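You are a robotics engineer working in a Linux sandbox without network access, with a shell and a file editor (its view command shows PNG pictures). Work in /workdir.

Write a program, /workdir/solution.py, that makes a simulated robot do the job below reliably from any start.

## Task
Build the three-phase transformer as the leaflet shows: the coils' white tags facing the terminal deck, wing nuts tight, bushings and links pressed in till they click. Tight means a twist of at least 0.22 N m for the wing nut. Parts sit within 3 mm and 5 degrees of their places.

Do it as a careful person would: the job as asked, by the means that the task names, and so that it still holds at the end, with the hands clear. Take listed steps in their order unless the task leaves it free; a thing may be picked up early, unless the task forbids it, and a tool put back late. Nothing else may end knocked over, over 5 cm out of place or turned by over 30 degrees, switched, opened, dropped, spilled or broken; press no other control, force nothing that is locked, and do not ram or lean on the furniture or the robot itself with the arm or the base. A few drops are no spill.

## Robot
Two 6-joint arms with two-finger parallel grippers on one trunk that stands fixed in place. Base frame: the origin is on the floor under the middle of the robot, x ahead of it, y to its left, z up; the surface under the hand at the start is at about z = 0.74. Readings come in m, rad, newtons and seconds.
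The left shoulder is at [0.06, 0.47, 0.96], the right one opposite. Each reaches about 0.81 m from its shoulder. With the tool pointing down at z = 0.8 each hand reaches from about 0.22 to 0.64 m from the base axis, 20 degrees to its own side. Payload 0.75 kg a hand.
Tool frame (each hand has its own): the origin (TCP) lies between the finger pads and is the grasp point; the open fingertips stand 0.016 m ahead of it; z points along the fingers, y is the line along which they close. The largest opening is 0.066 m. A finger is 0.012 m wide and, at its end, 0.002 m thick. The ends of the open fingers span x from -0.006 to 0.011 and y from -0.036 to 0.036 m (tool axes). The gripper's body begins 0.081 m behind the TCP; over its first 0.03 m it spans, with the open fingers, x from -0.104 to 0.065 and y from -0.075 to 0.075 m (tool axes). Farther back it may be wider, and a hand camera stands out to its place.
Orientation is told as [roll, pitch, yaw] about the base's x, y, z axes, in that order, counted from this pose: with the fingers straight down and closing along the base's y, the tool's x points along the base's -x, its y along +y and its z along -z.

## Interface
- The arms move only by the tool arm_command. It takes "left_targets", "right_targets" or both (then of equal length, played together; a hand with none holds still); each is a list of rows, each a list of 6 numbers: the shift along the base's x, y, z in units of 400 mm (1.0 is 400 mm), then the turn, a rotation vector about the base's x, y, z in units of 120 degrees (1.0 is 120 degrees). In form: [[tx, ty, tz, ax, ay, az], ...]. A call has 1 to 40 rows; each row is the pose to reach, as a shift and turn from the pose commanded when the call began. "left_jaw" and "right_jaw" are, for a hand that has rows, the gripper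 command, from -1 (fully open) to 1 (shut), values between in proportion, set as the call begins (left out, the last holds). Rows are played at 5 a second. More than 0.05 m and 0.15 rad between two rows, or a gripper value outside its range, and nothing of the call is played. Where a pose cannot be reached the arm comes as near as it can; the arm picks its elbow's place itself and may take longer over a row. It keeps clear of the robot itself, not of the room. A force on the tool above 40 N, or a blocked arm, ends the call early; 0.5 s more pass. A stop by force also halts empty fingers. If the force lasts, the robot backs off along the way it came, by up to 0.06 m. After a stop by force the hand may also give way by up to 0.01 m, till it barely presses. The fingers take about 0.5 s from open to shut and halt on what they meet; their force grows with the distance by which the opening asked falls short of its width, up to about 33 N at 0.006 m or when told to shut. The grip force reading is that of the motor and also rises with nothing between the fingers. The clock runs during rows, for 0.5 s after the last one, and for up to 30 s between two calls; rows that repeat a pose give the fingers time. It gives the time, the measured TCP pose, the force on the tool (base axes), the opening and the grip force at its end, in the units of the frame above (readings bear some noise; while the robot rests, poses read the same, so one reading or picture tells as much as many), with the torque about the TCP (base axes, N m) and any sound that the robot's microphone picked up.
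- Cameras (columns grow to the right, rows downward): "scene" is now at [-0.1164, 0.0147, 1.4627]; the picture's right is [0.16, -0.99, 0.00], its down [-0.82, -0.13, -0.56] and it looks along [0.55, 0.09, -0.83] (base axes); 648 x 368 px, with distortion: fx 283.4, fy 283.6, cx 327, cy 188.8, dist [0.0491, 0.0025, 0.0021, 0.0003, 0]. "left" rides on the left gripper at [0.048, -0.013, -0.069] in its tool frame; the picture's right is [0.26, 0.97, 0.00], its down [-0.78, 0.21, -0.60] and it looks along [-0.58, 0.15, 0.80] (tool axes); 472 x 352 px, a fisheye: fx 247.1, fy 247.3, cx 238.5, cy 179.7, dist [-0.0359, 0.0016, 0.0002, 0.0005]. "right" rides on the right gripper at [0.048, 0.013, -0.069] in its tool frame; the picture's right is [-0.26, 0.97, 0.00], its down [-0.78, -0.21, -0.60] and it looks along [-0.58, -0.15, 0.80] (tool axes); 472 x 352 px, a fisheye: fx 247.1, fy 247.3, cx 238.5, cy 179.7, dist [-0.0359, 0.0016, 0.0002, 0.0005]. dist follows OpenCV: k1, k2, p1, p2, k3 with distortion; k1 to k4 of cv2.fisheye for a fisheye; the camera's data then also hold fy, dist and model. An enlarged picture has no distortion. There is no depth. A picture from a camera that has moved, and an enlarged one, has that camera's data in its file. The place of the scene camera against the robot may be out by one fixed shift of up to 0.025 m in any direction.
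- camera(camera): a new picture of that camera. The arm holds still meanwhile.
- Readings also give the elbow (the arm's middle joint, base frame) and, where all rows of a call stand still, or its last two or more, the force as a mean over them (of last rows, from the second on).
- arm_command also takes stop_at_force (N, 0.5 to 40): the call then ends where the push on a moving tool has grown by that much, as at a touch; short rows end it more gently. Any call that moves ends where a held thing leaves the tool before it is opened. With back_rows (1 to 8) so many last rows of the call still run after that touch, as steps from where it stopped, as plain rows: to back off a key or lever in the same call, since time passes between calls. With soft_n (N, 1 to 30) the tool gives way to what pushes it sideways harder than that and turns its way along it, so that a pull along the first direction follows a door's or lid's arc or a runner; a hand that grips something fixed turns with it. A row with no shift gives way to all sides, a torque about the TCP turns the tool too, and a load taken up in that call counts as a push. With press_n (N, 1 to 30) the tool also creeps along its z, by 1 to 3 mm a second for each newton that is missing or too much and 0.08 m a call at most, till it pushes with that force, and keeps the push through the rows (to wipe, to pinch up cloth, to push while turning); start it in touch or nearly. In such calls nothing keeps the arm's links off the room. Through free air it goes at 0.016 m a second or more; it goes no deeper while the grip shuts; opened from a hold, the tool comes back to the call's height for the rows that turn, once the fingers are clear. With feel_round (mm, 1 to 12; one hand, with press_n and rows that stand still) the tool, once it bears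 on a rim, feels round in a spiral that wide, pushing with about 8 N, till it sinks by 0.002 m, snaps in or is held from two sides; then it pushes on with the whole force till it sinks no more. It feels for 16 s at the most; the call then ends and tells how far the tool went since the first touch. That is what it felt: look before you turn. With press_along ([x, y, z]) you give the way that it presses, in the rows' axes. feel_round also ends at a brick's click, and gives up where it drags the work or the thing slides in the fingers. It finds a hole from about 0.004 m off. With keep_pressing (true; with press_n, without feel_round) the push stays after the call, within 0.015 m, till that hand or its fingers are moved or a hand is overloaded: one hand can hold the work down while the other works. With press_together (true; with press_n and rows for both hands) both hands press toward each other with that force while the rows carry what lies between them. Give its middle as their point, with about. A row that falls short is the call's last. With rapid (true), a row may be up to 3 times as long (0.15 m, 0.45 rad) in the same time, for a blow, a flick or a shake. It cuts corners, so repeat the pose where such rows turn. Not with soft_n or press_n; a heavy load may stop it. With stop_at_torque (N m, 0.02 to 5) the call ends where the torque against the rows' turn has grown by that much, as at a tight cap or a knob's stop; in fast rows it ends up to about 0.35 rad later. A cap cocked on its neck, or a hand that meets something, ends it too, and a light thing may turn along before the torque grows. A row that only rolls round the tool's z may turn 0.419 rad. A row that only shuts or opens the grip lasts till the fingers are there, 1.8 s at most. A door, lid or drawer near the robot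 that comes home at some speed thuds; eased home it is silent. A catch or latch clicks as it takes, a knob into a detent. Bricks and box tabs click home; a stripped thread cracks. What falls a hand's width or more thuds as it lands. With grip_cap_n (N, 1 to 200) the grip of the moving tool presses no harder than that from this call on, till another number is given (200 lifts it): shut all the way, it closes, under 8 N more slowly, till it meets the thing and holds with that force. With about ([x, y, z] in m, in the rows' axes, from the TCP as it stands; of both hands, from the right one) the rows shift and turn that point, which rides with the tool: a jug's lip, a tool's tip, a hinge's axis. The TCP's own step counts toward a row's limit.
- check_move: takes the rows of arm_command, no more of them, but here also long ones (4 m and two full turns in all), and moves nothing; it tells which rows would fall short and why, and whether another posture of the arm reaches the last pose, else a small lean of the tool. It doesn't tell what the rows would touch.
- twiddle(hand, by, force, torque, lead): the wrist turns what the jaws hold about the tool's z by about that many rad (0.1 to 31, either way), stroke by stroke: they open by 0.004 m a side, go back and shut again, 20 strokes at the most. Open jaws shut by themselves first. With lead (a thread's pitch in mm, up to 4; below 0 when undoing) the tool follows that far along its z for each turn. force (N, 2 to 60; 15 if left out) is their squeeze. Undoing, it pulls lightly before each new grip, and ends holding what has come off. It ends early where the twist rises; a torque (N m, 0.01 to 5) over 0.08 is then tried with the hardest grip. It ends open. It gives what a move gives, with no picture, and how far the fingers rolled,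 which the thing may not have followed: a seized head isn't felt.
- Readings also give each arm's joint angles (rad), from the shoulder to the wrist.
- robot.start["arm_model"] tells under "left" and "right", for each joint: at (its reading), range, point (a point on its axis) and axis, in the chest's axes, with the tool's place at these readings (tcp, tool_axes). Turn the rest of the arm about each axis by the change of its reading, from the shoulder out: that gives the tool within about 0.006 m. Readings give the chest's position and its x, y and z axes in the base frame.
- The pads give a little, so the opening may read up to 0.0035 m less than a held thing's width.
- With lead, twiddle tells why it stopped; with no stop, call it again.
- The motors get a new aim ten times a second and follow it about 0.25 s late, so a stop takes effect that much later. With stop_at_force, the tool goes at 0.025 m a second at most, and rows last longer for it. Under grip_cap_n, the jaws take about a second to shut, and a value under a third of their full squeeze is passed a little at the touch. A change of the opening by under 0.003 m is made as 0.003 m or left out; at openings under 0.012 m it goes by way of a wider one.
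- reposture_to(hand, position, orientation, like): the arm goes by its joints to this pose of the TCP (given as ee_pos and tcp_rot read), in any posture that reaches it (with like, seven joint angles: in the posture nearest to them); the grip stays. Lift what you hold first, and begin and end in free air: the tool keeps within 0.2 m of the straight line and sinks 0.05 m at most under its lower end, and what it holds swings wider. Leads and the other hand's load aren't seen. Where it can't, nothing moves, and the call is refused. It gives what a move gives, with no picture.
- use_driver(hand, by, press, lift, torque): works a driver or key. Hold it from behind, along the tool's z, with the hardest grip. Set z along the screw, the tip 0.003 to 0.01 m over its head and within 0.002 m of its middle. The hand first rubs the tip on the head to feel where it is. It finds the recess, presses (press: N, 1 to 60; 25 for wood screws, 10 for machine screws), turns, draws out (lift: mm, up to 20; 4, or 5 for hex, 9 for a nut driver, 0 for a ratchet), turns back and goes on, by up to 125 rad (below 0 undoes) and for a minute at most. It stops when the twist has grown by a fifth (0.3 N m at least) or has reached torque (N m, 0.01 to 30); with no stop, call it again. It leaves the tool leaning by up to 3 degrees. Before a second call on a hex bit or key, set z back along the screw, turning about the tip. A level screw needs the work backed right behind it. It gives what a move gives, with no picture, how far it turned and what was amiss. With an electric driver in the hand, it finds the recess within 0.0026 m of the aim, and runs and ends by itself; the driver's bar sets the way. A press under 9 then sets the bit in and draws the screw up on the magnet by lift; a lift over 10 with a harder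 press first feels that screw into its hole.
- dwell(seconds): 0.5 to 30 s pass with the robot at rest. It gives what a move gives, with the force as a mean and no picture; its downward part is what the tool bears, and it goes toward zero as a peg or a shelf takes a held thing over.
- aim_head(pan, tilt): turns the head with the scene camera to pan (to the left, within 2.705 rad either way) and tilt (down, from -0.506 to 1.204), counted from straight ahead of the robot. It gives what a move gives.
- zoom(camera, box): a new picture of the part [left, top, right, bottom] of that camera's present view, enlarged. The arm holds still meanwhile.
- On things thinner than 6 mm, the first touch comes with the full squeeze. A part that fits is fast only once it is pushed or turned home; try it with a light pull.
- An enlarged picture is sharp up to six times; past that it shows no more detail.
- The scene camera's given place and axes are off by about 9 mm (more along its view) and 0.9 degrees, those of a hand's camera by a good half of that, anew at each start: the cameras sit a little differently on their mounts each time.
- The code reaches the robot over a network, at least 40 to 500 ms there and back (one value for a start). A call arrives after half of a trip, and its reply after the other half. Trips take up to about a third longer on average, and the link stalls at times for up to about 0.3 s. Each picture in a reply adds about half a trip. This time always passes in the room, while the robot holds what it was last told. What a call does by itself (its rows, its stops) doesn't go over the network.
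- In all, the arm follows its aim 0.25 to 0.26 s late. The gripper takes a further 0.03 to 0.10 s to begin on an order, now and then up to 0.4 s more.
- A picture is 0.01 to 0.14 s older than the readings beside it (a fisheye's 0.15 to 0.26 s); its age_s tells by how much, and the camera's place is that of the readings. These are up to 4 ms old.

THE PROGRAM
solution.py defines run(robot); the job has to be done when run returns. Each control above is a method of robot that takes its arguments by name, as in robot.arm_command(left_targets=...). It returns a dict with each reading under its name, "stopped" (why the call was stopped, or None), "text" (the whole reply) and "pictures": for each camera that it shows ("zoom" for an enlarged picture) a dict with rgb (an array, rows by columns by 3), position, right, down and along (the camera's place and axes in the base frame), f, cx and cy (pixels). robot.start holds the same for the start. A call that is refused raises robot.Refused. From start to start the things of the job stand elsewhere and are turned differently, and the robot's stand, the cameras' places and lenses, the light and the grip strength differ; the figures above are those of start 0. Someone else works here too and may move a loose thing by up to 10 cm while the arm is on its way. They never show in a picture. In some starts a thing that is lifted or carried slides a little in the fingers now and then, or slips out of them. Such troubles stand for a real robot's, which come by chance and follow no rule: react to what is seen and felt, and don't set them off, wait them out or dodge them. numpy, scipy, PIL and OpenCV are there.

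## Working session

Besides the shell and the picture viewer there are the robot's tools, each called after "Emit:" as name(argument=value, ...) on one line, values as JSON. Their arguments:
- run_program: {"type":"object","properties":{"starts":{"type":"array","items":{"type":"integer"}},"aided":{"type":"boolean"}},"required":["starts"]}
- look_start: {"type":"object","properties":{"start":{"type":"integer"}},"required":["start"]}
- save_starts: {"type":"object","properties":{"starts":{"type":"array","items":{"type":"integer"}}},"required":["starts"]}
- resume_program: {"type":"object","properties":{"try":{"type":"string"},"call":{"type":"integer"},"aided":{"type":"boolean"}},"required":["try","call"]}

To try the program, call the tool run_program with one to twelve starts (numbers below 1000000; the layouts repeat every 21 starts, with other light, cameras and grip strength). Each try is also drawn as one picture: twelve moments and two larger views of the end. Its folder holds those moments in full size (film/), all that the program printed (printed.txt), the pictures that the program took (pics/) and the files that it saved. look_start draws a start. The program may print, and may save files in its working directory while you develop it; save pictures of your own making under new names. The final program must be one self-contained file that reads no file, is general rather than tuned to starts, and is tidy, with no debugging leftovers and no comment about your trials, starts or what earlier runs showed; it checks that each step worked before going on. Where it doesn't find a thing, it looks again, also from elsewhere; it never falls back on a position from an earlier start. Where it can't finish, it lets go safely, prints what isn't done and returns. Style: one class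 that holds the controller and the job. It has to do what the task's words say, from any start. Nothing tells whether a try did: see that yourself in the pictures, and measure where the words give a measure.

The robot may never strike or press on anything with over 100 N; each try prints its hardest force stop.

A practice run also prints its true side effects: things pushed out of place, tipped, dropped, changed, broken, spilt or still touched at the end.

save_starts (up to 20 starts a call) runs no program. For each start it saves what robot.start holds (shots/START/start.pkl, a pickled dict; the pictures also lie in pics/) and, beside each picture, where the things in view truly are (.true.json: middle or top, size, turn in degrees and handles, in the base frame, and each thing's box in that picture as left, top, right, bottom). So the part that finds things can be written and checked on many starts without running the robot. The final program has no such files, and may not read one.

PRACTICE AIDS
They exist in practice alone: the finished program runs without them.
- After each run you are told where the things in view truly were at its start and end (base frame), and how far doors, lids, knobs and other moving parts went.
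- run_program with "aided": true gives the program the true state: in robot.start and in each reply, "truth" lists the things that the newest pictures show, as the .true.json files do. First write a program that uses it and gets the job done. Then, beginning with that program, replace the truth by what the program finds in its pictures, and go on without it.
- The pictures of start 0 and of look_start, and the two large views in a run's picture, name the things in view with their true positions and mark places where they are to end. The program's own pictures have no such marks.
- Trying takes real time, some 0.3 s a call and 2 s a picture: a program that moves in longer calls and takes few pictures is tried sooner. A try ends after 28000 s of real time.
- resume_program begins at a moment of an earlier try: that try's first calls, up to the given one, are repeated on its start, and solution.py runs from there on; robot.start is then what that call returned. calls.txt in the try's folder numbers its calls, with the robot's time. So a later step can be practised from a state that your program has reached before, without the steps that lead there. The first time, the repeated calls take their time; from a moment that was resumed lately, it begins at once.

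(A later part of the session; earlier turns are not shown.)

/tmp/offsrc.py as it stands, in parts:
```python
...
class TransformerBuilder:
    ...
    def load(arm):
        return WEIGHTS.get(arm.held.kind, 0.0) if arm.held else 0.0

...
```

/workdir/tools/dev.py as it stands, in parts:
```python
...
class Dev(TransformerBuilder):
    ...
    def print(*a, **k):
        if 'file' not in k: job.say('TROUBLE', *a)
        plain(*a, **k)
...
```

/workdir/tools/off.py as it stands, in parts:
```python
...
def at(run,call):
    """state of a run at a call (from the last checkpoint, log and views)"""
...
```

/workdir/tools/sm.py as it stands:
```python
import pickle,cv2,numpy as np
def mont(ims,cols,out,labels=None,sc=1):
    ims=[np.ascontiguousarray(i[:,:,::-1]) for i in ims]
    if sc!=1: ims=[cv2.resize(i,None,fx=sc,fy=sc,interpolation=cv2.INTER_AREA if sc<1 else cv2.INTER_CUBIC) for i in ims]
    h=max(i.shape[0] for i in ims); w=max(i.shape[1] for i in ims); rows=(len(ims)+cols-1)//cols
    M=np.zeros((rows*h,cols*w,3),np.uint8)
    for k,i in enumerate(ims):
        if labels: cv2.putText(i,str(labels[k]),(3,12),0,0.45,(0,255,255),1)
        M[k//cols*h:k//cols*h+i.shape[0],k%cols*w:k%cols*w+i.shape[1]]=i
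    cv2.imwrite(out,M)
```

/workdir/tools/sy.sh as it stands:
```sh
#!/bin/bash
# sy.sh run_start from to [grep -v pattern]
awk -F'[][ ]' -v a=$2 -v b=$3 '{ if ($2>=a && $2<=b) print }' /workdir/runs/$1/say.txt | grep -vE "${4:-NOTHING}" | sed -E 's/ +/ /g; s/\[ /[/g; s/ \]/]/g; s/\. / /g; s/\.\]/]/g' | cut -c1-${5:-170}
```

```bash
cd /workdir && cat src/planning.py; cat tools/sq.sh
```

```text
    # ------------------------------------------------------------ planning

    def open_seats(self, kinds=KIT):
        return [place for place in self.seats if place.kind in kinds and not any(p.seat is place for p in self.parts)]

    def station(self, kind, where, rise=LIFT, copies=None, release=None):
        """What every grip of each arm costs with such a part at this pose and raised by so much; reach alone, as yet."""
        tools = where @ (KIT[kind].copies if copies is None else copies)[:, None] @ grips_of(kind).tools
        costs = np.array([awkwardness(hand, tools) + awkwardness(hand, pose(rise * Z) @ tools) for hand in SIDE]) / 2
        burdens = np.array([burden(arm, kind, tools) for arm in self.arms])
        costs += 0.3 * burdens if release or rise < HOVER else np.where(burdens < LIFTABLE, burdens, np.inf)
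        costs = np.where(tools[..., 2, 2] < -0.2, costs + (release.cost if release else 0), np.inf)
        return SimpleNamespace(where=where, rise=rise, release=release, tools=tools, costs=costs, least=costs.min(1),
                               checked=set())

    def seat_stations(self, place):
        return [self.station(place.kind, pose(way.gap * Z) @ self.base @ way.where, place.rise + HOVER - way.gap,
                             place.copies, way) for way in place.releases]

    def threaded(self, part):
        """Whether the part is on its limb, stud or pin already, and turned about right."""
        if part.perch is None:
            return False
        error = inverse(self.base @ part.perch.where) @ part.where
        return error[2, 3] < part.perch.mouth - 0.002 and (part.kind not in COILS or error[0, 0] > 0.85)

    def lift_for(self, part):
        """How far the part has to rise before it can be moved on."""
        if part.perch is None:
            return LIFT
        return max((self.base @ part.perch.where - part.where)[2, 3] + part.perch.rise, 0) + HOVER

    def crowding(self, arm, things, tool, width, rise=LIFT):
        """The cost of how near the hand comes to things as it closes in, lets go or lifts there."""
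        least = 0.007
        stops = [(tool @ pose(-back * Z), min(width + 0.008, WIDEST)) for back in (0, 0.02, STAND_OFF)]
        stops += [(pose(height * Z) @ tool, width) for height in np.linspace(0, rise, int(rise / 0.025) + 2)[1:]]
        for stop, opening in stops:
            least, above = self.room(arm, solve_arm(arm.hand, stop), opening, things, least)
            if least < 0 or above < -0.0005 or np.isinf(awkwardness(arm.hand, stop, 0.05)):
                return np.inf
        return 2.5 * (1 - least / 0.007) ** 2

    def cheapest(self, part, ways):
        """The first move of the cheapest of these chains of stations, or None."""
        grips, things = grips_of(part.kind), self.things(part)
        extra = grips.costs + self.doubts[part.kind]
        while True:
            legs = [[a.least + b.least + extra for a, b in zip(way, way[1:])] for way in ways]
            totals = [sum(leg.min() + RELAY_COST for leg in way) for way in legs]
            ways = [way for way, total in zip(ways, totals) if total < np.inf]
            if not ways:
                return None
            legs = [leg for leg, total in zip(legs, totals) if total < np.inf]
            best = int(np.argmin([total for total in totals if total < np.inf]))
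            chosen, settled = [], True
            for i, leg in enumerate(legs[best]):
                side, grip = np.unravel_index(np.argmin(leg), leg.shape)
                for place in ways[best][i:i + 2]:
                    copy = np.argmin(place.costs[side, :, grip])
                    arm, tool, width = self.arms[side], place.tools[copy, grip], grips.widths[grip]
                    chosen.append((arm, tool, grip))
                    if (side, copy, grip) not in place.checked:
                        place.checked.add((side, copy, grip))
                        place.costs[side, copy, grip] += self.crowding(arm, things, tool, width, place.rise)
                        place.least[side, grip], settled = place.costs[side, :, grip].min(), False
            if settled:
                (arm, take, grip), end = chosen[0], ways[best][1]
                return SimpleNamespace(cost=min(totals), part=part, arm=arm, take=take, put=chosen[1][1], grip=grip,
                                       width=grips.widths[grip], aside=0.0, end=end.where, release=end.release, stroke=None)

    def table_room(self, part, ends, things):
        """How far the part would lie from these things and from the table's edge, at each of many poses."""
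        free = self.top.copy()
        for body, where in things:
            cv2.fillConvexPoly(free, cv2.convexHull(cells_of(apply(where, body.corners))[:, ::-1]), 0)
        cells = cells_of(skin_of(part.kind, 0.012) @ np.swapaxes(ends[..., :3, :3], -1, -2) + ends[..., None, :3, 3])
        return cv2.distanceTransform(free, cv2.DIST_L2, 3)[cells[..., 0], cells[..., 1]].min(-1) * CELL

    def landings(self, part, lie, yaws, effort=lambda ends: 0.0):
        """Some poses, unlike each other, in which the part has room to lie this way on the table, and their costs."""
        grid = np.array(list(product(np.arange(0.28, 0.57, 0.02), np.arange(-0.56, 0.57, 0.02), yaws)))
        centred = pose(-apply(lie, SHAPES[part.kind].middle) * [1, 1, 0]) @ grounded(part.kind, lie)
        ends = pose(grid * [1, 1, 0], spin(2, grid[:, 2])) @ centred
        room = self.table_room(part, ends, self.things(part) + self.reserved + self.shunned)
        costs = 25 * np.maximum(0.07 - room, 0) + np.abs(grid[:, :2] - (0.4, 0)).sum(1) + effort(ends)
        costs[(room < 0.012) | (np.linalg.norm(grid[:, :2] - middle_of(part)[:2], axis=1) < 0.04)] = np.inf
        found = []
        while len(found) < min(6 * len(yaws), 72) and costs.min() < np.inf:
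            best = np.argmin(costs)
            found.append((costs[best], ends[best]))
            apart = grid - grid[best]
            costs[(np.linalg.norm(apart[:, :2], axis=1) < 0.1) & (np.abs(wrap(apart[:, 2])) < 0.4)] = np.inf
        return found

    def plan(self, part, goals):
        """How to bring the part to one of these stations or, by way of the table, nearer; None if there is no way."""
        start = self.station(part.kind, part.where, 0.001 if self.threaded(part) else self.lift_for(part))
        direct = self.cheapest(part, [(start, goal) for goal in goals])
        if self.threaded(part) or direct and direct.cost < 2 * RELAY_COST:
            return direct
        relays, upended = [], part.kind in COILS and part.where[2, 2] < -0.5
        for up in [-X] if upended else KIT[part.kind].ups:
            if upended or up[2] > 0.9 or ((part.where @ KIT[part.kind].copies)[:, 2, :3] @ up).max() > 0.9:
                yaws = np.arange(0, 2 * np.pi / (len(KIT[part.kind].copies) if up[2] > 0.9 else 1) - 0.01, np.pi / 6)
                relays += [self.station(part.kind, end) for _, end in self.landings(part, resting(part.kind, up, Z, 0.0), yaws)]
        if upended:
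            return self.cheapest(part, list(product([start], relays)))
        return self.cheapest(part, [(start, goal) for goal in goals] + list(product([start], relays, goals)))

    def rough_offers(self, arm, part, by_wall, towed=False):
        """Many tool poses of any slant that pinch the part, or a hollow part's wall: cost, pose and width of each.

        A part that is only to be towed may be pinched far from its middle.
        """
        top, count, tools = apply(part.where, SHAPES[part.kind].corners)[:, 2].max(), 40000, np.zeros((0, 4, 4))
        for _ in range(25):
            yaw, roll, tilt = self.random.uniform((-np.pi, -0.6, -1.3), (np.pi, 0.6, 1.3), (count, 3)).T
            axes = spin(2, yaw) @ spin(0, roll) @ spin(1, tilt) @ DOWN
            pads = middle_of(part) + self.random.uniform(-0.012, 0.012, (count, 3))
            pads += part.where[:3, 2] * self.random.uniform(-0.024, 0.024, (count, 1)) * towed
            pads += axes[:, :, 1] * self.random.choice((-1, 1), (count, 1)) * by_wall * WALLS.get(part.kind, 0)
            pads[:, 2] = self.random.uniform(max(top - 0.02, TABLE + 0.003), top, count)
            drawn = pose(pads - axes @ (0.0025, 0, 0.01), axes)
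            tools = np.concatenate([tools, drawn[np.isfinite(awkwardness(arm.hand, drawn))]])
            if len(tools) > 6000:
                break
        offers = []
        for batch in np.split(tools, np.arange(500, len(tools), 500)):
            batch, widths, costs = rough_pinches(batch, part, 0.014 if by_wall else 1, 0.3 if towed else WEIGHTS.get(part.kind, 0.5))
            costs += (awkwardness(arm.hand, batch) + awkwardness(arm.hand, pose(LIFT * Z) @ batch)) / 2 + by_wall
            loads = burden(arm, part.kind, batch) * (not towed)
            costs += np.where(loads < (1 if part.kind == "yoke" else 2.5), 0.5 * loads, np.inf)
            offers += [offer for offer in zip(costs, batch, widths) if offer[0] < np.inf]
        return sorted(offers, key=lambda offer: offer[0])

    def rough_grip(self, part, things):
        """The best grip that can take the part from among these things, or None; closing may drag the part aside."""
        best, itself = SimpleNamespace(cost=np.inf), [(SHAPES[part.kind], part.where)]
        for by_wall, arm in product((False, True)[:1 + open_topped(part)], self.arms):
            offers = self.rough_offers(arm, part, by_wall) if best.cost > 3 * by_wall else []
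            for (cost, tool, width), aside in product(offers, ASIDES):
                cost, tool, span = cost + 60 * abs(aside), tool @ pose(aside * Y), width + 2 * abs(aside)
                if cost >= best.cost or span > 0.0595:
                    continue
                touch = -min(self.room(arm, solve_arm(arm.hand, tool), min(span + 0.008, WIDEST), itself, 0.001))
                if touch < (0.0035 if by_wall else 0.0005):
                    cost += 500 * max(touch, 0) + self.crowding(arm, things, tool, span)
                    if cost < best.cost:
                        best = SimpleNamespace(cost=cost, part=part, arm=arm, take=tool, grip=None, width=width,
                                               aside=aside, release=None, stroke=None)
        return best if best.cost < np.inf else None

    def choose_spot(self, move, lie):
        """Complete a move that ends on the table, with the part lying this way; None if there is no room.

        Where the shoulder cannot raise the part, the move is kept short and left to the other joints.
        """
        part, arm, things = move.part, move.arm, self.things(move.part)
        hold = inverse(part.where) @ move.take @ pose(-move.aside * Y)
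        shoulder = solve_arm(arm.hand, move.take)[1] if burden(arm, part.kind, move.take) >= 1 else -np.inf

        def effort(ends):
            puts = ends @ hold
            costs = (awkwardness(arm.hand, puts) + awkwardness(arm.hand, pose(LIFT * Z) @ puts)) / 2
            costs += burden(arm, part.kind, puts) + 10 * np.abs(ends - part.where)[:, 1, 3] * np.isfinite(shoulder)
            return np.where(solve_arm(arm.hand, puts)[:, 1] > shoulder, costs, np.inf)

        goals = np.min([goal.least for goal in self.seat_stations(self.open_seats([part.kind])[0])], 0)
        offers, least = [], np.inf
        for cost, end in self.landings(part, lie, np.arange(24) * np.pi / 12, effort):
            onward = self.station(part.kind, end).least
            offers.append((cost + min((onward + goals).min(), 2 * RELAY_COST + onward.min(), 4 * RELAY_COST), end))
        for cost, end in sorted(offers, key=lambda offer: offer[0]):
            if cost < least:
                cost += self.crowding(arm, things, pose(0.001 * Z) @ end @ hold, move.width)
                if cost < least:
                    least, move.end, move.put = cost, end, end @ hold
        return move if least < np.inf else None

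    def pressing_offers(self, arm, part):
        """Many tool poses that set both fingertips on the part's flat top: cost, pose and opening of each."""
        body, middle, count = SHAPES[part.kind], middle_of(part), 60000
        corners = apply(part.where, body.corners)
        spots = self.random.uniform(corners.min(0), corners.max(0), (count, 3))
        spots[:, 2] = corners[:, 2].max()
        yaw, tilt, openings = self.random.uniform((-np.pi, -1.2, 0.004), (np.pi, 1.2, 0.045), (count, 3)).T
        axes = aimed(yaw, tilt)
        edges = np.where(tilt[:, None] > 0, (0.0075, 0, 0.016), (-0.0025, 0, 0.016))
        tools = pose(spots + 0.002 * Z - np.einsum("nij,nj->ni", axes, edges), axes)
        costs = awkwardness(arm.hand, tools) + 40 * np.linalg.norm((spots - middle)[:, :2], axis=1) - 15 * openings
        costs += 8 * np.maximum(np.abs(tilt) - 0.7, 0) + 2
        good, margin = np.nonzero(np.isfinite(costs))[0], 0.007 if part.kind == "yoke" else 0.003
        for side, probe in product((-0.5, 0.5), (X, -X, Y, -Y)):
            tips = spots[good] + side * openings[good, None] * axes[good, :, 1] + margin * probe - 0.0015 * Z
            good = good[hidden(middle + 5 * Z, tips, body, part.where, 0.0)]
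        return zip(costs[good], tools[good], openings[good])

    @staticmethod
    def hooking_offers(arm, part):
        """Tool poses that put the fingertips into an upright coil: cost, pose and opening of each; an inner one may topple."""
        if part.kind == "ring" or not open_topped(part):
            return []
        hooks, turns = hooks_of(part.kind), np.arange(72) * np.pi / 36
        tools = pose(middle_of(part) - SHAPES[part.kind].middle[2] * Z, spin(2, turns))[:, None] @ hooks.tools
        costs = awkwardness(arm.hand, tools) + hooks.costs + 3 * (part.kind == "inner")
        return zip(costs.ravel(), tools.reshape(-1, 4, 4), np.tile(hooks.widths, len(turns)))

    def towing_offers(self, arm, part):
        """Tool poses that grip a coil in any way, or the yoke anywhere along its length: cost, pose and width of each."""
        if part.kind != "yoke" or abs(part.where[2, 2]) < 0.9:
            return self.rough_offers(arm, part, False, True) if part.kind in COILS + ("inner",) else []
        grips, along = grips_of("yoke"), np.arange(-6, 7) * 0.012
        tools = (resting("yoke", Z, middle_of(part), heading_of(part.where))
                 @ pose(np.outer(along, X))[:, None] @ grips.tools)
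        costs = awkwardness(arm.hand, tools) + 12 * np.abs(along)[:, None] + 3 * np.maximum(0.6 + tools[..., 2, 2], 0)
        return zip(costs.ravel(), tools.reshape(-1, 4, 4), np.tile(grips.widths, len(along)))

    def remoteness(self, part, things):
        """For shifts of the part on a centimetre grid: how much sliding is then left before it lies handy."""
        shifts = np.stack(np.meshgrid(SLIDE_GRID, SLIDE_GRID, [0.0], indexing="ij"), -1)[:, :, 0]
        fixed, room = (self.table_room(part, pose(shifts) @ part.where, these) for these in (things, self.things(part)))
        reach = np.min([np.linalg.norm((middle_of(part) + shifts - SHOULDER[hand])[..., :2], axis=-1) for hand in SIDE], 0)
        toll = np.where(fixed > 0, np.where(room > 0.004, 0.01, 0.025), 1.0)
        left = 6 * np.maximum(reach - (0.47 if part.kind == "yoke" else 0.55), 0) + 4 * np.maximum(0.03 - room, 0) + toll
        for _ in SLIDE_GRID:
            left = np.minimum(left, cv2.erode(left, cv2.getStructuringElement(cv2.MORPH_CROSS, (3, 3))) + toll)
        return left

    def plan_slide(self, part, things):
        """The best way to slide the part between these things toward a handier place, or None."""
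        strokes = spin(2, np.arange(24) * np.pi / 12)[:, None, :, 0] * np.arange(16)[:, None] * 0.01
        room = self.table_room(part, pose(strokes) @ part.where, things)
        cells = ((strokes[..., :2] - SLIDE_GRID[0]) / 0.01).round().astype(int)
        left = self.remoteness(part, self.standing(part))[cells[..., 0], cells[..., 1]]
        moves, itself = [], [(SHAPES[part.kind], part.where)]
        for way, source in (("tow", self.towing_offers), ("hook", self.hooking_offers), ("press", self.pressing_offers)):
            offers = sorted(((*offer, arm) for arm in self.arms for offer in source(arm, part) if offer[0] < np.inf),
                            key=lambda offer: offer[0])
            enough = len(moves) + 12
            for cost, tool, opening, arm in offers[:600]:
                wide = opening + 0.008 * (way == "tow")
                cost += self.crowding(arm, things, tool, max(wide - 0.008, 0))
                if np.isinf(cost) or self.room(arm, solve_arm(arm.hand, tool), wide, itself, 0.001)[0] < 0:
                    continue
                fine = (room >= min(room[0, 0], 0.006)) & np.isfinite(awkwardness(arm.hand, pose(strokes) @ tool))
                fine[:, 9:] &= way != "press"
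                while True:
                    gains = (left[0, 0] - left) * np.logical_and.accumulate(fine, 1)
                    heading, last = np.unravel_index(np.argmax(gains), gains.shape)
                    clear = [self.room(arm, q, wide, things, 0.002)[0] > 0
                             for q in solve_arm(arm.hand, pose(strokes[heading, 1:last + 1]) @ tool)]
                    if all(clear):
                        break
                    fine[heading, 1 + clear.index(False)] = False
                moves.append(SimpleNamespace(cost=cost + 3.5 - 12 * gains.max(), gain=gains.max(), part=part, arm=arm,
                                             take=tool, grip=None, width=opening, release=None, way=way,
                                             stroke=strokes[heading, last]))
                if len(moves) == enough:
                    break
        return min((move for move in moves if move.gain > 0.015), key=lambda move: move.cost, default=None)

    def standing(self, part):
        """The things that are not to be moved out of this part's way."""
        movable = [p.where for p in self.loose() if p.kind != "rest" and p.perch is None]
        return [thing for thing in self.things(part) if not any(thing[1] is where for where in movable)]

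    def free_up(self, part, things):
        """The best move that lifts or slides the part from among these things to a roomier place, or None."""
        lift = self.rough_grip(part, things)
        lies = [part.where]
        if part.kind == "yoke" and abs(part.where[2, 2]) < 0.7:
            lies = [part.where @ pose(rotation=spin(0, angle)) for angle in (0.9, -0.9)]
        lift = lift and next(filter(None, (self.choose_spot(lift, lie) for lie in lies)), None)
        heavy = lift and (abs(part.where[2, 2]) > 0.9 if part.kind == "yoke"
                          else burden(lift.arm, part.kind, lift.take) > LIFTABLE)
        if part.perch or lift and lift.cost < 3 and not heavy:
            return lift
        if heavy:
            lift.cost += 1
        slid = self.plan_slide(part, things)
        move = slid if slid and (not lift or slid.cost < lift.cost or heavy) else lift
        if (not move or move.cost > 3.5) and self.behind_base(part) and any(p is not part for p in self.loose("bushing")):
            return self.plan_rake(part, things, list(product(self.arms, RAKE_HOLDS))) or move
        return move

    def plan_shift(self, part, depth=2):
        """A move that takes the part to a roomy place, or else one that clears a part out of its way; or None."""
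        move = self.free_up(part, self.things(part))
        wanted = None if move and move.cost < 3.5 or depth == 0 else self.free_up(part, self.standing(part))
        if not wanted or move and move.cost < wanted.cost + 0.7:
            return move
        shifts = [pose()] if wanted.stroke is None else pose(np.linspace(0, wanted.stroke, 12))
        others = [p for p in self.loose() if p is not part and p.kind != "rest" and p.perch is None]
        for shift, other in product(shifts, others):
            thing, tools = [(SHAPES[other.kind], other.where)], shift @ wanted.take @ pose(np.outer((0, -STAND_OFF), Z))
            if (any(self.room(wanted.arm, q, wanted.width + 0.008, thing, 0.004)[0] < 0.003
                    for q in solve_arm(wanted.arm.hand, tools))
                    or wanted.stroke is not None and self.table_room(part, shift @ part.where, thing) < 0.008):
                self.reserved = [(SHAPES[part.kind], ahead @ part.where) for ahead in shifts]
                clearing, self.reserved = self.plan_shift(other, depth - 1), []
                return clearing or move
        return move

    def level_parts(self):
        for part in self.loose():
            part.where = part.where if part.perch else settled(part.kind, part.where)

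    def next_move(self, place):
        """The best move toward filling this seat, or None."""
        self.level_parts()
        parts = self.perched(place) or self.loose(place.kind)
        moves = [move for move in (self.plan(part, self.seat_stations(place)) for part in parts) if move]
        moves = moves or [move for move in (self.plan_shift(part) for part in parts if not self.threaded(part)) if move]
        return min(moves, key=lambda move: move.cost, default=None)

    def hemmed_in(self, part):
        """Whether the parts that go onto the base before this one would make it hard to take."""
        order = [place.kind for place in self.seats]
        coming = [(SHAPES[place.kind], self.base @ place.where) for place in self.seats[:order.index(part.kind)]]
        if np.linalg.norm(middle_of(part) - self.base[:3, 3]) > 0.2:
            return False
        later = self.rough_grip(part, self.fixtures + [(BASE, self.base)] + coming)
        return later is None or later.cost > 3
#!/bin/bash
# compact one-paragraph log: sq.sh run from to [grep -v pattern]
/workdir/tools/sy.sh $1 $2 $3 "${4:-NOTHING}" 130 | sed -E 's/^\[([0-9]+) (v[0-9]+) [0-9]+s\] (MOVE|INSPECT|TROUBLE)/\n[\1 \2] \3/; s/^\[[0-9]+ (v[0-9]+) [0-9]+s\] (part|load|seat|nut)/\1 \2/; s/^\[[0-9]+ v[0-9]+ [0-9]+s\] //; s/glide True err/g/; s/robot: arm_command//; s/ w ([0-9.]+)$/ w\1/' | awk '/^\[/{printf "\n"} NF{printf "%s; ", $0}' | fold -w 1200; echo
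```

```bash
cd /workdir && grep -n "def settled" -A14 src/*.py; grep -n "def grounded" -A8 src/*.py; grep -n "def refit" -A40 src/finding.py; cat tools/ed.py
```

```text
src/finding.py:26:def settled(kind, where):
src/finding.py-27-    """The pose in which a part rests on the table, if the fitted one is near to that."""
src/finding.py-28-    up = where[:3, np.argmax(np.abs(where[2, :3]))]
src/finding.py-29-    lean = np.cross(up * np.sign(up[2]), Z)
src/finding.py-30-    if kind in WEIGHTS and np.linalg.norm(lean) < 0.08:
src/finding.py-31-        where = nudged(where, np.r_[0, 0, 0, lean], apply(where, SHAPES[kind].middle))
src/finding.py-32-    where = rocked(kind, where, [0.0])[0]
src/finding.py-33-    return grounded(kind, where) if (where - grounded(kind, where))[2, 3] < 0.004 else where
src/finding.py-34-
src/finding.py-35-
src/finding.py-36-def rocked(kind, where, angles):
src/finding.py-37-    """The poses of a wing nut that lies on its side, rocked by these angles from level; any other pose stays as it is."""
src/finding.py-38-    if kind != "nut" or abs(where[2, 1]) < 0.8:
src/finding.py-39-        return [where]
src/finding.py-40-    return [where @ pose(rotation=spin(2, angle - np.arctan(where[2, 0] / where[2, 1]))) for angle in angles]
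src/finding.py:21:def grounded(kind, where):
src/finding.py-22-    """This pose of a part, raised or lowered till it touches the table."""
src/finding.py-23-    return pose((TABLE - apply(where, SHAPES[kind].corners)[:, 2].min()) * Z) @ where
src/finding.py-24-
src/finding.py-25-
src/finding.py-26-def settled(kind, where):
src/finding.py-27-    """The pose in which a part rests on the table, if the fitted one is near to that."""
src/finding.py-28-    up = where[:3, np.argmax(np.abs(where[2, :3]))]
src/finding.py-29-    lean = np.cross(up * np.sign(up[2]), Z)
175:def refit(view, part, radius, others):
176-    """Fit a known part to a close view: about as it was thought to lie, rolled over or leaning on something."""
177-    kind, body = part.kind, SHAPES[part.kind]
178-    if kind == "yoke" and not part.perch:
179-        upright, rolled = (fit_near(view, kind, [resting(kind, up, middle_of(part), heading_of(part.where))], radius, others)
180-                           for up in KIT[kind].ups)
181-        marks = [mark for fit in (upright, rolled) if fit.score > 0.5 for mark in hole_marks(view, fit, others)]
182-        if marks:
183-            return upright if max(marks) > 0.35 else rolled
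184-    found = fit_near(view, kind, rocked(kind, part.where, (-0.2, 0.0, 0.2)), radius, others)
185-    if found.score > 0.55 or part.perch:
186-        return found
187-    leans = [grounded(kind, nudged(part.where, np.r_[0, 0, 0, 0.4 * side], middle_of(part))) for side in SIDES]
188-    starts = [slide(view, body, lie, 0.02, others)[0] for lie in leans]
189-    fits = [fit_part([view], kind, start, start, belief(10, 15), others, (24, 20, 16, 12, 8, 6, 4, 3)) for start in starts]
190-    return max([found] + [fit for fit in fits if fit.score > max(found.score + 0.25, 0.6) and fit.support > 35
191-                          and abs((fit.where - grounded(kind, fit.where))[2, 3]) < 0.006], key=lambda fit: fit.score)
192-
193-
194-def match(view, kind, place, ups, others, radius):
195-    """The best fit to the view of a part of this kind that lies within radius of the place."""
196-    body, eye, tries = SHAPES[kind], view.where[:3, 3], []
197-    for up in ups:
198-        copies = 1 if abs(up[2]) < 0.99 else 24 if kind in TURNED else 2
199-        for yaw in np.arange(0, 2 * np.pi / copies - 0.01, np.pi / 12 if body.reach < 0.055 else np.pi / 24):
200-            where = resting(kind, up, place, yaw)
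201-            slid, strength = slide(view, body, where, radius, others)
202-            ray, middle = apply(slid, body.middle) - eye, apply(where, body.middle)
203-            tries.append((strength, pose(eye + ray * (middle - eye)[2] / ray[2] - middle) @ where))
204-    fits = []
205-    for _, where in sorted(tries, key=lambda entry: -entry[0])[:4]:
206-        fit = fit_part([view], kind, where, where, belief((15, 15, 3), (2, 2, 20)), others, (7, 5, 4, 3, 3))
207-        whole = len(outline(view, body, fit.where).index)
208-        fit.merit = fit.support / (0.7 * fit.count + 0.3 * whole + 5)
209-        fit.merit -= 45 * max(overlap(kind, fit.where, others), 0) if kind == "nut" else 0
210-        fits.append(fit)
211-    return max(fits, key=lambda fit: fit.merit)
212-
213-
214-def overlap(kind, where, things):
215-    """How deep a part at this pose would lie within these things."""
def path(f): return '/workdir/'+(f if '/' in f else 'src/'+f+('' if f.endswith('.py') else '.py'))
def sub(f,a,b):
    f=path(f); s=open(f).read(); assert s.count(a)==1,(f,a,s.count(a)); open(f,'w').write(s.replace(a,b))
def cut(f,a,b,new):
    f=path(f); s=open(f).read(); i=s.index(a); j=s.index(b,i) if b else len(s); open(f,'w').write(s[:i]+new+s[j:])
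```

```bash
cd /workdir/tools && ./sq.sh 044_start125 770 800 | head -c 5000; sed -n 782,792p ../runs/044_start125/calls.txt | cut -c1-300
```

```text
v176 part nut 0.82/106 [1.4 -0 -0.2] [-6 9.6 -0.3]; g [0.7 -0.6 -0.1] [2 1 1] F [-1 -2 1] w53.0; v177 part nut 0.77/106 [0 0.2 0] [-0.1 0.2 -0.1]; g [-0.4 -4.8 -0.5] [-8 13 -1] F [-4 -7 10] w51.7; g [-1 4.2 -0.4] [2 -3 -2] F [-4 -4 2] w53.0; shut w 34.8 g 32.7 T [-0.03 0.1 0.07]; g [-0.4 5.2 -0.1] [7 -13 1] F [4 4 -4] w34.8; v178 load True 0.83 4 [-2.1 0.1 0.3] [-0.2 1.7 -3.2]; g [3.7 1.1 16] [4 -32 -1] F [-1 0 1] w34.8; v179 load True 0.65 4 [0.2 0.1 -0.3] [-0.3 0 -0.1]; v180 seat 0.52/141 [-0 -1.9 -0.1] [-0 -0.1 -0.4]; glide False err [3.9 3.5 21] [5 -34 -2] F [-1 0 1] w34.8; glide False err [0 0 -12] [0 0 0] F [-1 0 1] w34.8; glide False err [0 0 -12] [0 0 0] F [-1 0 1] w34.8; glide False err [0 0 -12] [0 0 0] F [-1 0 1] w34.8; 
[784 v180] TROUBLE nut: the hand did not rise;  ['heard: thud'] ; glide False err [-13.3 34.1 -26.1] [0 0 0] F [-1 -0 1] w52.7; glide False err [-8 20.5 -15.7] [0 0 0] F [-1 -0 1] w52.7; glide False err [-13.3 34.1 -26.1] [0 0 0] F [-0 -0 1] w65.8; glide False err [-8 20.5 -15.7] [0 0 0] F [-0 -0 1] w65.8;  ['stopped in row 26 (right hand): the arm was blocked; the commanded pose is now the measured ; travel failed; 
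[789 v181] INSPECT nut False 0.17 [0 0 0] [0 0 0] []; SURVEY missing ['nut']; 
782 1505.1 s arm_command
783 1505.4 s zoom
784 1505.8 s zoom
785 1507.2 s arm_command
786 1508.5 s arm_command
787 1509.8 s arm_command
788 1516.3 s arm_command
789 1516.5 s zoom
790 1521.5 s arm_command
791 1521.8 s zoom
792 1522.1 s zoom
```

```bash
cd /workdir && cat src/kin.py | sed -n 1,142p; cat tools/off.py | head -80
```

```text
# ---------------------------------------------------------------- frames

X, Y, Z = np.eye(3)
DOWN = np.diag([-1.0, 1.0, -1.0])


def turn(vector):
    return Rotation.from_rotvec(vector).as_matrix()


def turn_of(matrix):
    return Rotation.from_matrix(matrix[:3, :3]).as_rotvec()


def spin(axis, angle):
    c, s = np.cos(angle), np.sin(angle)
    i, j = (axis + 1) % 3, (axis + 2) % 3
    m = np.zeros(np.shape(angle) + (3, 3))
    m[..., axis, axis], m[..., i, i], m[..., i, j], m[..., j, i], m[..., j, j] = 1, c, -s, s, c
    return m


def pose(position=(0, 0, 0), rotation=np.eye(3)):
    m = np.zeros(max(np.shape(position)[:-1], rotation.shape[:-2]) + (4, 4))
    m[..., :3, :3], m[..., :3, 3], m[..., 3, 3] = rotation, position, 1
    return m


def inverse(m):
    return pose(-m[:3, :3].T @ m[:3, 3], m[:3, :3].T)


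def apply(m, points):
    return np.asarray(points) @ m[:3, :3].T + m[:3, 3]


def unit(v):
    return v / np.maximum(np.linalg.norm(v, axis=-1, keepdims=True), 1e-12)


def wrap(angle):
    return (angle + np.pi) % (2 * np.pi) - np.pi


def aimed(yaw, tilt):
    """Tool axes for fingers that lean by tilt from straight down toward the heading yaw."""
    return spin(2, yaw) @ spin(1, -tilt) @ DOWN


# ---------------------------------------------------------------- arms

SIDE = {"left": -1.0, "right": 1.0}
SHOULDER = {"left": np.array([0.06, 0.47, 0.96]), "right": np.array([0.06, -0.47, 0.96])}
UPPER, ELBOW_SET, FOREARM, HAND = 0.30585, 0.19595, 0.3, 0.1997
LOW = np.array([-3.054, -1.815, 0.035, -3.054, -1.833, -3.054])
HIGH = np.array([3.054, 1.222, 3.107, 3.054, 2.199, 3.054])
STIFFNESS = np.array([43.0, 265.0, 227.0, 78.0, 37.0, 10.4])
PLAY = np.array([1.0, 3.9, 0.6, 2.5, 2.5, 3.5]) * 1e-3
RUB = np.array([0.0, 0.5, 0.7, 0.0, 0.0, 0.0])


def chain(hand, q):
    """Tool pose, and a point and the direction of each joint's axis."""
    s, start = SIDE[hand], SHOULDER[hand]
    r1 = spin(2, s * q[0])
    elbow = start + r1 @ spin(1, q[1] + ELBOW_SET) @ Z * UPPER
    r3 = r1 @ spin(1, q[1] + q[2])
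    wrist = elbow + r3[:, 2] * FOREARM
    r4 = r3 @ spin(2, s * q[3])
    r6 = r4 @ spin(1, q[4]) @ spin(2, s * q[5])
    points = np.array([start, start, elbow, wrist, wrist, wrist])
    axes = np.array([s * Z, r1[:, 1], r1[:, 1], s * r3[:, 2], r4[:, 1], s * r6[:, 2]])
    return pose(wrist + r6[:, 2] * HAND, r6), points, axes


def solve_arm(hand, tools):
    """Joint angles for one tool pose or many, with the elbow up and the wrist bent forward."""
    s = SIDE[hand]
    v = tools[..., :3, 3] - tools[..., :3, 2] * HAND - SHOULDER[hand]
    far = np.linalg.norm(v, axis=-1)
    bend = np.arccos(np.clip((far ** 2 - UPPER ** 2 - FOREARM ** 2) / (2 * UPPER * FOREARM), -1, 1))
    heading = np.arctan2(v[..., 1], v[..., 0])
    lean = np.arccos(v[..., 2] / far) - np.arctan2(FOREARM * np.sin(bend), UPPER + FOREARM * np.cos(bend))
    m = np.swapaxes(spin(2, heading) @ spin(1, lean + bend), -1, -2) @ tools[..., :3, :3]
    return np.stack([s * heading, lean - ELBOW_SET, bend + ELBOW_SET, s * np.arctan2(m[..., 1, 2], m[..., 0, 2]),
                     np.arccos(np.clip(m[..., 2, 2], -1, 1)), s * np.arctan2(m[..., 2, 1], -m[..., 2, 0])], -1)


def jacobian(hand, q, point=None):
    tool, points, axes = chain(hand, q)
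    return np.vstack([np.cross(axes, (tool[:3, 3] if point is None else point) - points).T, axes.T])


def droop(hand, q, load=0.0):
    """How far the weight of the arm and its load bends each soft joint, and the play that friction leaves it."""
    tool, points, axes = chain(hand, q)
    weights = [(points[2], 2, 14.0), (points[3] + 0.08 * tool[:3, 2], 6, 5.0), (tool[:3, 3], 6, load)]
    bent = sum((np.cross(at - points, -weight * Z) * axes).sum(1) * (np.arange(6) < bearers)
               for at, bearers, weight in weights) / STIFFNESS
    return bent, PLAY + RUB * np.abs(bent)


def strain(q, load):
    """The moment that the shoulder bears in one posture or many."""
    upper, fore = q[..., 1] + ELBOW_SET, q[..., 1] + q[..., 2]
    outward = np.cos(q[..., 4]) * np.sin(fore) + np.sin(q[..., 4]) * np.cos(q[..., 3]) * np.cos(fore)
    return (6.65 + load * UPPER) * np.sin(upper) + (4.18 + load * FOREARM) * np.sin(fore) + (1.0 + load * HAND) * outward


def shoulder_held(hand, q, angle):
    """The posture with the shoulder at this angle instead, and the tool at the same height and slant."""
    height = UPPER * (np.cos(q[1] + ELBOW_SET) - np.cos(angle + ELBOW_SET)) + FOREARM * np.cos(q[1] + q[2])
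    other = np.r_[q[0], angle, np.arccos(np.clip(height / FOREARM, -1, 1)) - angle, q[3:]]
    tool, points, _ = chain(hand, q)
    return solve_arm(hand, pose(chain(hand, other)[1][3] - points[3]) @ tool)


def awkwardness(hand, tools, slack=0.0):
    """A cost for each tool pose; infinite out of reach and too near a joint's limit or a singular posture."""
    q = solve_arm(hand, tools)
    bend, wrist = q[..., 2] - ELBOW_SET, q[..., 4]
    room = (np.minimum(q - LOW, HIGH - q) * [1, 4, 1, 1, 1, 1]).min(-1)
    cost = 3 * np.maximum(0.6 - bend, 0) + 2 * np.maximum(0.5 - wrist, 0) + 2 * np.maximum(0.4 - room, 0)
    return np.where(np.minimum(np.minimum(bend, wrist) - 0.1, room) < 0.15 - slack, np.inf, cost + 0.1 * q[..., 3] ** 2)


def permitted(q):
    """The nearest posture that keeps off the joints' limits, the stretched elbow and the straight wrist."""
    return np.clip(q, np.maximum(LOW + 0.1, [-4, -4, 0.4, -4, 0.2, -4]), HIGH - [0.1, 0.0, 0.1, 0.1, 0.1, 0.1])


def between(first, last, share):
    """The pose that share of the way from first to last."""
    return pose(first[:3, 3] + share * (last - first)[:3, 3],
                turn(share * turn_of(last[:3, :3] @ first[:3, :3].T)) @ first[:3, :3])


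def joint_steps(hand, first, last, stride=0.028, swing=0.11):
    """Joint angles on the straight way between two postures, so close that the tool makes short steps."""
    rates = [jacobian(hand, first + share * (last - first)) @ (last - first) for share in (0, 0.25, 0.5, 0.75, 1)]
    count = int(max(max(np.linalg.norm(r[:3]) / stride, np.linalg.norm(r[3:]) / swing) for r in rates)) + 1
    return [first + (last - first) * (i + 1) / count for i in range(count)]
"""offline planner harness: s=offline(k) gives a builder with the surveyed layout k"""
import os,sys,subprocess,pickle,time
src=''
for f in 'head kin shapes vision models consts grips finding control survey planning handling raking mounting job'.split():
    if os.path.exists(f'/workdir/src/{f}.py'): src+=open(f'/workdir/src/{f}.py').read()+'\n\n'
open('/tmp/offsrc.py','w').write(src); exec(compile(src,'/tmp/offsrc.py','exec'))
from sm import mont
np.set_printoptions(suppress=True,linewidth=170,precision=3)
def offline(k):
    st=pickle.load(open(f'/workdir/shots/{k}/start.pkl','rb')); s=TransformerBuilder(SimpleNamespace(start=st,Refused=KeyError))
    s.base,P,s.top=pickle.load(open(f'/workdir/v/lay{k}.pkl','rb')); s.fixtures=[PLATFORM,(LEAFLET,s.base)]
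    s.parts=[SimpleNamespace(kind=p.kind,where=resting(p.kind,KIT[p.kind].ups[0],middle_of(p),np.arctan2(p.where[1,0],p.where[0,0])),seat=None,perch=None) for p in P]
    return s
def desc(T): return f'h{np.degrees(np.arctan2(T[1,2],T[0,2])):.0f}t{np.degrees(np.arccos(-T[2,2])):.0f}'+('F' if T[2,0]>0 else '')
def at(run,call):
    """state of a run at a call (from the last checkpoint, log and views)"""
    import glob; d=f'/workdir/runs/{run}/'; n=max(k for k in (int(f.split('_')[-1][:-4]) for f in glob.glob(d+'ckpt_*')) if k<=call)
    s=TransformerBuilder.__new__(TransformerBuilder); vars(s).update(pickle.load(open(d+f'ckpt_{n}.pkl','rb'))); s.reserved=[]; s.shunned=[]
    if n<call:
        L=pickle.load(open(d+'log.pkl','rb')); V=[v for v in pickle.load(open(d+'views.pkl','rb')) if v['n']<=call][-1]
        s.take_readings([e['reply'] for e in L[:call] if 'left_ee_pos' in e['reply']][-1])
        for a,h in zip(s.arms,V['held']):
            if h: a.held=min(s.loose(h[0]),key=lambda p:np.linalg.norm(p.where[:3,3]-s.tool(a)[:3,3])); a.grip=h[1]
    return s
```

```bash
cd /workdir/tools && cat > s25.py <<'E'
from off import *
L=pickle.load(open('/workdir/runs/044_start125/log.pkl','rb'))
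for i in range(776,791):
    e=L[i]; r=e['reply']
    if 'right_joint angles' in r: print(i+1,e.get('name'),np.array(r['right_joint angles']),np.array(r['right_ee_pos']),r['right_width'],r['stopped'], len(e['args'].get('right_targets',[])) if 'args' in e else e.keys())
s=at('044_start125',783)
print(s.arms[1].offsets, s.base[:3,3])
E
python3 s25.py; sed -n 1,200p /workdir/tools/dev.py | head -150
```

```text
777 arm_command [ 0.819  0.918  0.     1.253  0.709  1.002 -1.813] [ 0.348 -0.002  0.759] 0.0348 None 2
778 arm_command [ 0.827  0.852  0.     1.253  0.682  1.037 -1.765] [0.347 0.004 0.794] 0.0348 None 6
780 arm_command [0.276 1.175 0.    0.288 0.958 1.726 1.651] [ 0.574 -0.157  0.938] 0.0348 None 40
781 arm_command [0.276 1.213 0.    0.291 0.958 1.717 1.639] [ 0.574 -0.157  0.913] 0.0348 None 2
782 arm_command [0.276 1.232 0.    0.218 0.955 1.724 1.653] [ 0.578 -0.156  0.923] 0.0348 None 3
785 arm_command [0.276 1.234 0.    0.215 0.956 1.724 1.653] [ 0.578 -0.156  0.923] 0.0348 None 2
786 arm_command [0.276 1.234 0.    0.215 0.96  1.724 1.653] [ 0.578 -0.155  0.923] 0.0527 None 2
787 arm_command [0.276 1.234 0.    0.216 0.96  1.724 1.656] [ 0.578 -0.155  0.923] 0.0658 None 2
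788 arm_command [-0.417  0.616  0.     0.026  0.225  2.211 -0.154] [ 0.49  -0.621  1.222] 0.0658 stopped in row 26 (right hand): the arm was blocked; the commanded pose is now the measured one 26
790 arm_command [-0.463 -0.56   0.     1.89  -0.002  1.829 -0.454] [ 0.22  -0.55   1.118] 0.0658 None 19
[ 0.002 -0.    -0.     0.001 -0.007 -0.011] [ 0.571 -0.078  0.74 ]


# ================================================================ DEV ONLY
import pickle, time, os
np.set_printoptions(suppress=True, linewidth=200, precision=2)


_refine = refine


def refine(views, body, *a, **k):
    r = _refine(views, body, *a, **k)
    for v in views:
        if hasattr(v, 'fits') and len(v.fits) < 80:
            v.fits.append(([n for n, b in SHAPES.items() if b is body] + ['base' if body is BASE else 'x'])[0:1] + [r.where, r.score, r.support])
    return r


class Dev(TransformerBuilder):
    def __init__(s, robot):
        s.out = open('say.txt', 'w'); s.n = 0; s.log = []; s.views = []; s.last = robot.start; s.t0 = time.time()
        if 'left_ee_pos' in robot.start: super().__init__(robot)
        else: s.robot, s.troubles, s.last = robot, (RuntimeError, robot.Refused), dict(time=0)

    def call(s, name, **k):
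        r = super().call(name, **k); s.n += 1
        if 'left_ee_pos' in r: s.last = r
        if 'truth' in r: s.truth = r['truth']
        extra = [l for l in r['text'].split('\n') if not l.startswith(('left', 'right', 'time', 'chest', 'head', 'stops so far')) and name not in ('zoom', 'camera')]
        if extra or r.get('stopped'): s.say('   robot:', name, extra, r.get('stopped') or '')
        s.log.append(dict(n=s.n, name=name, args=k, motors=[a.motors for a in s.arms], reply={a: b for a, b in r.items() if a not in ('pictures', 'text', 'truth')}))
        return r

    def say(s, *a): print(f"[{s.n} v{len(s.views) - 1} {s.last['time']:.0f}s]", *a, flush=True, file=s.out)

    def glide(s, arm, goal, *a, **k):
        ok = super().glide(arm, goal, *a, **k); m = offset(s.tool(arm), goal, goal[:3, 3]) * 1000
        s.say('     glide', ok, 'err', m[:3].round(1), m[3:].round(), 'F', arm.force.round(), 'w', round(arm.opening * 1000, 1)); return ok

    def travel(s, *a, **k):
        ok = super().travel(*a, **k)
        if not ok: s.say('  travel failed')
        return ok

    def sight_part(s, arm, part, *a):
        r = super().sight_part(arm, part, *a); m = offset(r.where, part.where, middle_of(part))
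        s.say('   part', part.kind, f'{r.score:.2f}/{r.count}', (m[:3] * 1000).round(1), np.degrees(m[3:]).round(1)); return r

    def sight_load(s, arm, *a):
        g = arm.grip; ok = super().sight_load(arm, *a); m = offset(arm.grip, g, apply(g, SHAPES[arm.held.kind].middle))
        s.say('   load', ok, round(max(f[2] for f in s.views[-1]['fits']), 2), len(s.views[-1]['fits']), (m[:3] * 1000).round(1), np.degrees(m[3:]).round(1)); return ok

    def sight_seat(s, arm, place):
        b = super().sight_seat(arm, place); f = s.views[-1]['fits'][-1]; m = offset(f[1], s.base, apply(s.base @ place.where, (0, 0, place.mouth)))
        s.say('   seat', f'{f[2]:.2f}/{f[3]:.0f}', (m[:3] * 1000).round(1), np.degrees(m[3:]).round(1)); return b

    def press(s, arm, goal, forces, *a, **k):
        s.say('    press from', round(s.height(arm, goal) * 1000, 1)); s.ref = goal
        w = super().press(arm, goal, forces, *a, **k); s.say('    press', w, 'to', round(s.height(arm, goal) * 1000, 1)); return w

    def follow(s, arm, path, press=0.0, **k):
        r = super().follow(arm, path, press=press, **k)
        if getattr(s, 'raking', None):
            goal = chain(arm.hand, path[-1])[0]; tip = apply(goal @ arm.grip, RAKE_TIP); m = offset(s.tool(arm), goal, tip) * 1000
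            s.say('       rake', (apply(inverse(s.base), tip) * 1000).round(), 'err', m[:3].round(1), m[3:].round(), 'F', arm.force.round(), 'w', round(arm.opening * 1000, 1))
            if len(path) in (2, 3) and s.n % 2: s.peek(tip, 0.08); s.hand_view(arm, tip + 0.05 * CUBE)
        if press > 0.9 and k.get('rest') or len(path) == 3 and k.get('rest') == 0 and k.get('touching') and hasattr(s, 'ref') and s.n % 4 == 0:
            m = offset(s.tool(arm), s.ref, s.ref[:3, 3]) * 1000; s.say('       push', press, m[:3].round(1), m[3:].round(), 'F', arm.force.round(), 'w', round(arm.opening * 1000, 1))
        return r

    def rake(s, m):
        s.checkpoint(); s.say('  RAKE', m.part.kind, f'{m.cost:.1f}', (middle_of(m.part) * 1000).round(), desc(m.take), desc(m.take @ m.hold), (m.stroke * 1000).round()); s.raking = m
        try: super().rake(m)
        finally: s.raking = None

    def lower(s, arm):
        s.say('TROUBLE lower'); super().lower(arm)

    def put_away(s, arm):
        s.say('  put away, strength', round(arm.strength, 1)); super().put_away(arm)

    def carry_out(s, m, place=None):
        s.checkpoint()
        if m.stroke is not None:
            s.say('MOVE', m.part.kind, m.arm.hand, 'slide', m.way, f'{m.cost:.1f}', (middle_of(m.part) * 1000).round(), desc(m.take), (m.stroke * 1000).round(), f'w{m.width*1000:.0f}'); s.ref = m.take
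            return super().carry_out(m, place)
        s.say('MOVE', m.part.kind, m.arm.hand, 'rough' if m.grip is None else f'seat d{m.release.gap*1000:.0f} L{m.release.lean}' if m.release else 'relay', f'{m.cost:.1f}', (middle_of(m.part) * 1000).round(), desc(m.take), desc(m.put), (m.end[:3, 3] * 1000).round(), f'w{m.width*1000:.0f} a{m.aside*1000:.0f} M{strain(solve_arm(m.arm.hand, m.take), WEIGHTS.get(m.part.kind, 0)):.1f}/{m.arm.strength:.1f}')
        return super().carry_out(m, place)

    def set_jaws(s, arm, opening):
        super().set_jaws(arm, opening)
        if opening == 0: s.say('     shut w', round(arm.opening * 1000, 1), 'g', s.last[arm.hand + '_gripper_force'], 'T', arm.torque)

    def best_stroke(s, *a):
        s.checkpoint('nut on'); r = super().best_stroke(*a); s.say('   sweep', r[0].hand, round(np.degrees(r[1][0] - r[1][-1])), [desc(r[2][i]) for i in (0, len(r[2]) // 2, -1)]); return r

    def sight_nut(s, arm, nut, pivot):
        ok = super().sight_nut(arm, nut, pivot); s.say('    nut', ok, round(max(f[2] for f in s.views[-1]['fits']), 2), 'yaw', round(np.degrees(np.arctan2(nut.where[1, 0], nut.where[0, 0]))) % 180, 'z', round((nut.where[2, 3] - 0.873) * 1000, 1), s.true_of('nut', middle_of(nut))); return ok

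    def stroke(s, arm, tools, pivot, low):
        n = s.n; s.twists = []; r = super().stroke(arm, tools, pivot, low)
        s.say('    stroke', len(tools) * 6 - 6, 'tight', r, 'twists', np.array(list(dict.fromkeys(np.round(s.twists, 2)))), 'calls', s.n - n, 'dz', round(s.height(arm, tools[0]) * 1000, 1)); return r

    def twist(s, *a):
        t = super().twist(*a); s.twists.append(t); return t

    def true_of(s, kind, near):
        T = [t for t in getattr(s, 'truth', []) if dict(green='green outer', yellow='yellow outer', red='red outer').get(kind, kind) in t['name'] and np.linalg.norm(np.array(t['centre']) - near) < 0.03]
        return [('TRUE', [round(c * 1000) for c in t['centre']], t['yaw'], t.get('tilt')) for t in T]

    def inspect(s, place, part=None):
        ok = super().inspect(place, part); home = s.base @ place.where; p = [p for p in s.parts if p.perch is place]
        m = offset(p[-1].where, home, middle_of(p[-1])) if p else np.zeros(6)
        s.say('INSPECT', place.kind, ok, round(max(f[2] for f in s.views[-1]['fits']), 2), (m[:3] * 1000).round(1), np.degrees(m[3:]).round(1), s.true_of(place.kind, apply(home, SHAPES[place.kind].middle))); return ok

    def look_round(s, arm, part):
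        s.say('TROUBLE look round', part.kind); super().look_round(arm, part)

    def survey(s):
        super().survey(); s.say('SURVEY missing', [k for k in KIT if s.missing(k)])

    def search(s, kinds):
        n = len(s.views); super().search(kinds)
        if len(s.views) > n: s.say('SEARCH', len(s.views) - n, 'missing', [k for k in KIT if s.missing(k)])

    def recover(s, place):
        s.tries = getattr(s, 'tries', 0) + 1; super().recover(place)
        if s.tries > 6: raise RuntimeError('dev: enough tries')

    def fill(s, place):
        s.tries = 0
        super().fill(place)

    def peek(s, point, r=0.06): return s.scene_view(np.asarray(point) + r * CUBE)

    def keep(s, view, camera):
        s.views.append(dict(n=s.n, camera=camera, rgb=cv2.imencode('.png', (np.clip(view.rgb, 0, 1) * 255).astype(np.uint8))[1], where=view.where, f=view.f, centre=view.centre,
                            base=s.base, tools=[s.tool(a) for a in s.arms], openings=[a.opening for a in s.arms], held=[(a.held.kind, a.grip) if a.held else None for a in s.arms],
                            parts=[dict(kind=p.kind, where=p.where) for p in s.parts]))
        view.fits = s.views[-1]['fits'] = []
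        return view

    def scene_view(s, *a, **k): return s.keep(super().scene_view(*a, **k), 'scene')

    def hand_view(s, arm, *a, **k): return s.keep(super().hand_view(arm, *a, **k), arm.hand)

    def checkpoint(s, label=''):
        state = {k: v for k, v in vars(s).items() if k not in ('robot', 'troubles', 'log', 'views', 'last', 'out', 'n', 'truth') and not callable(v)}
        pickle.dump(state, open(f'ckpt_{s.n}.pkl', 'wb')); label and s.say('checkpoint', label)
```

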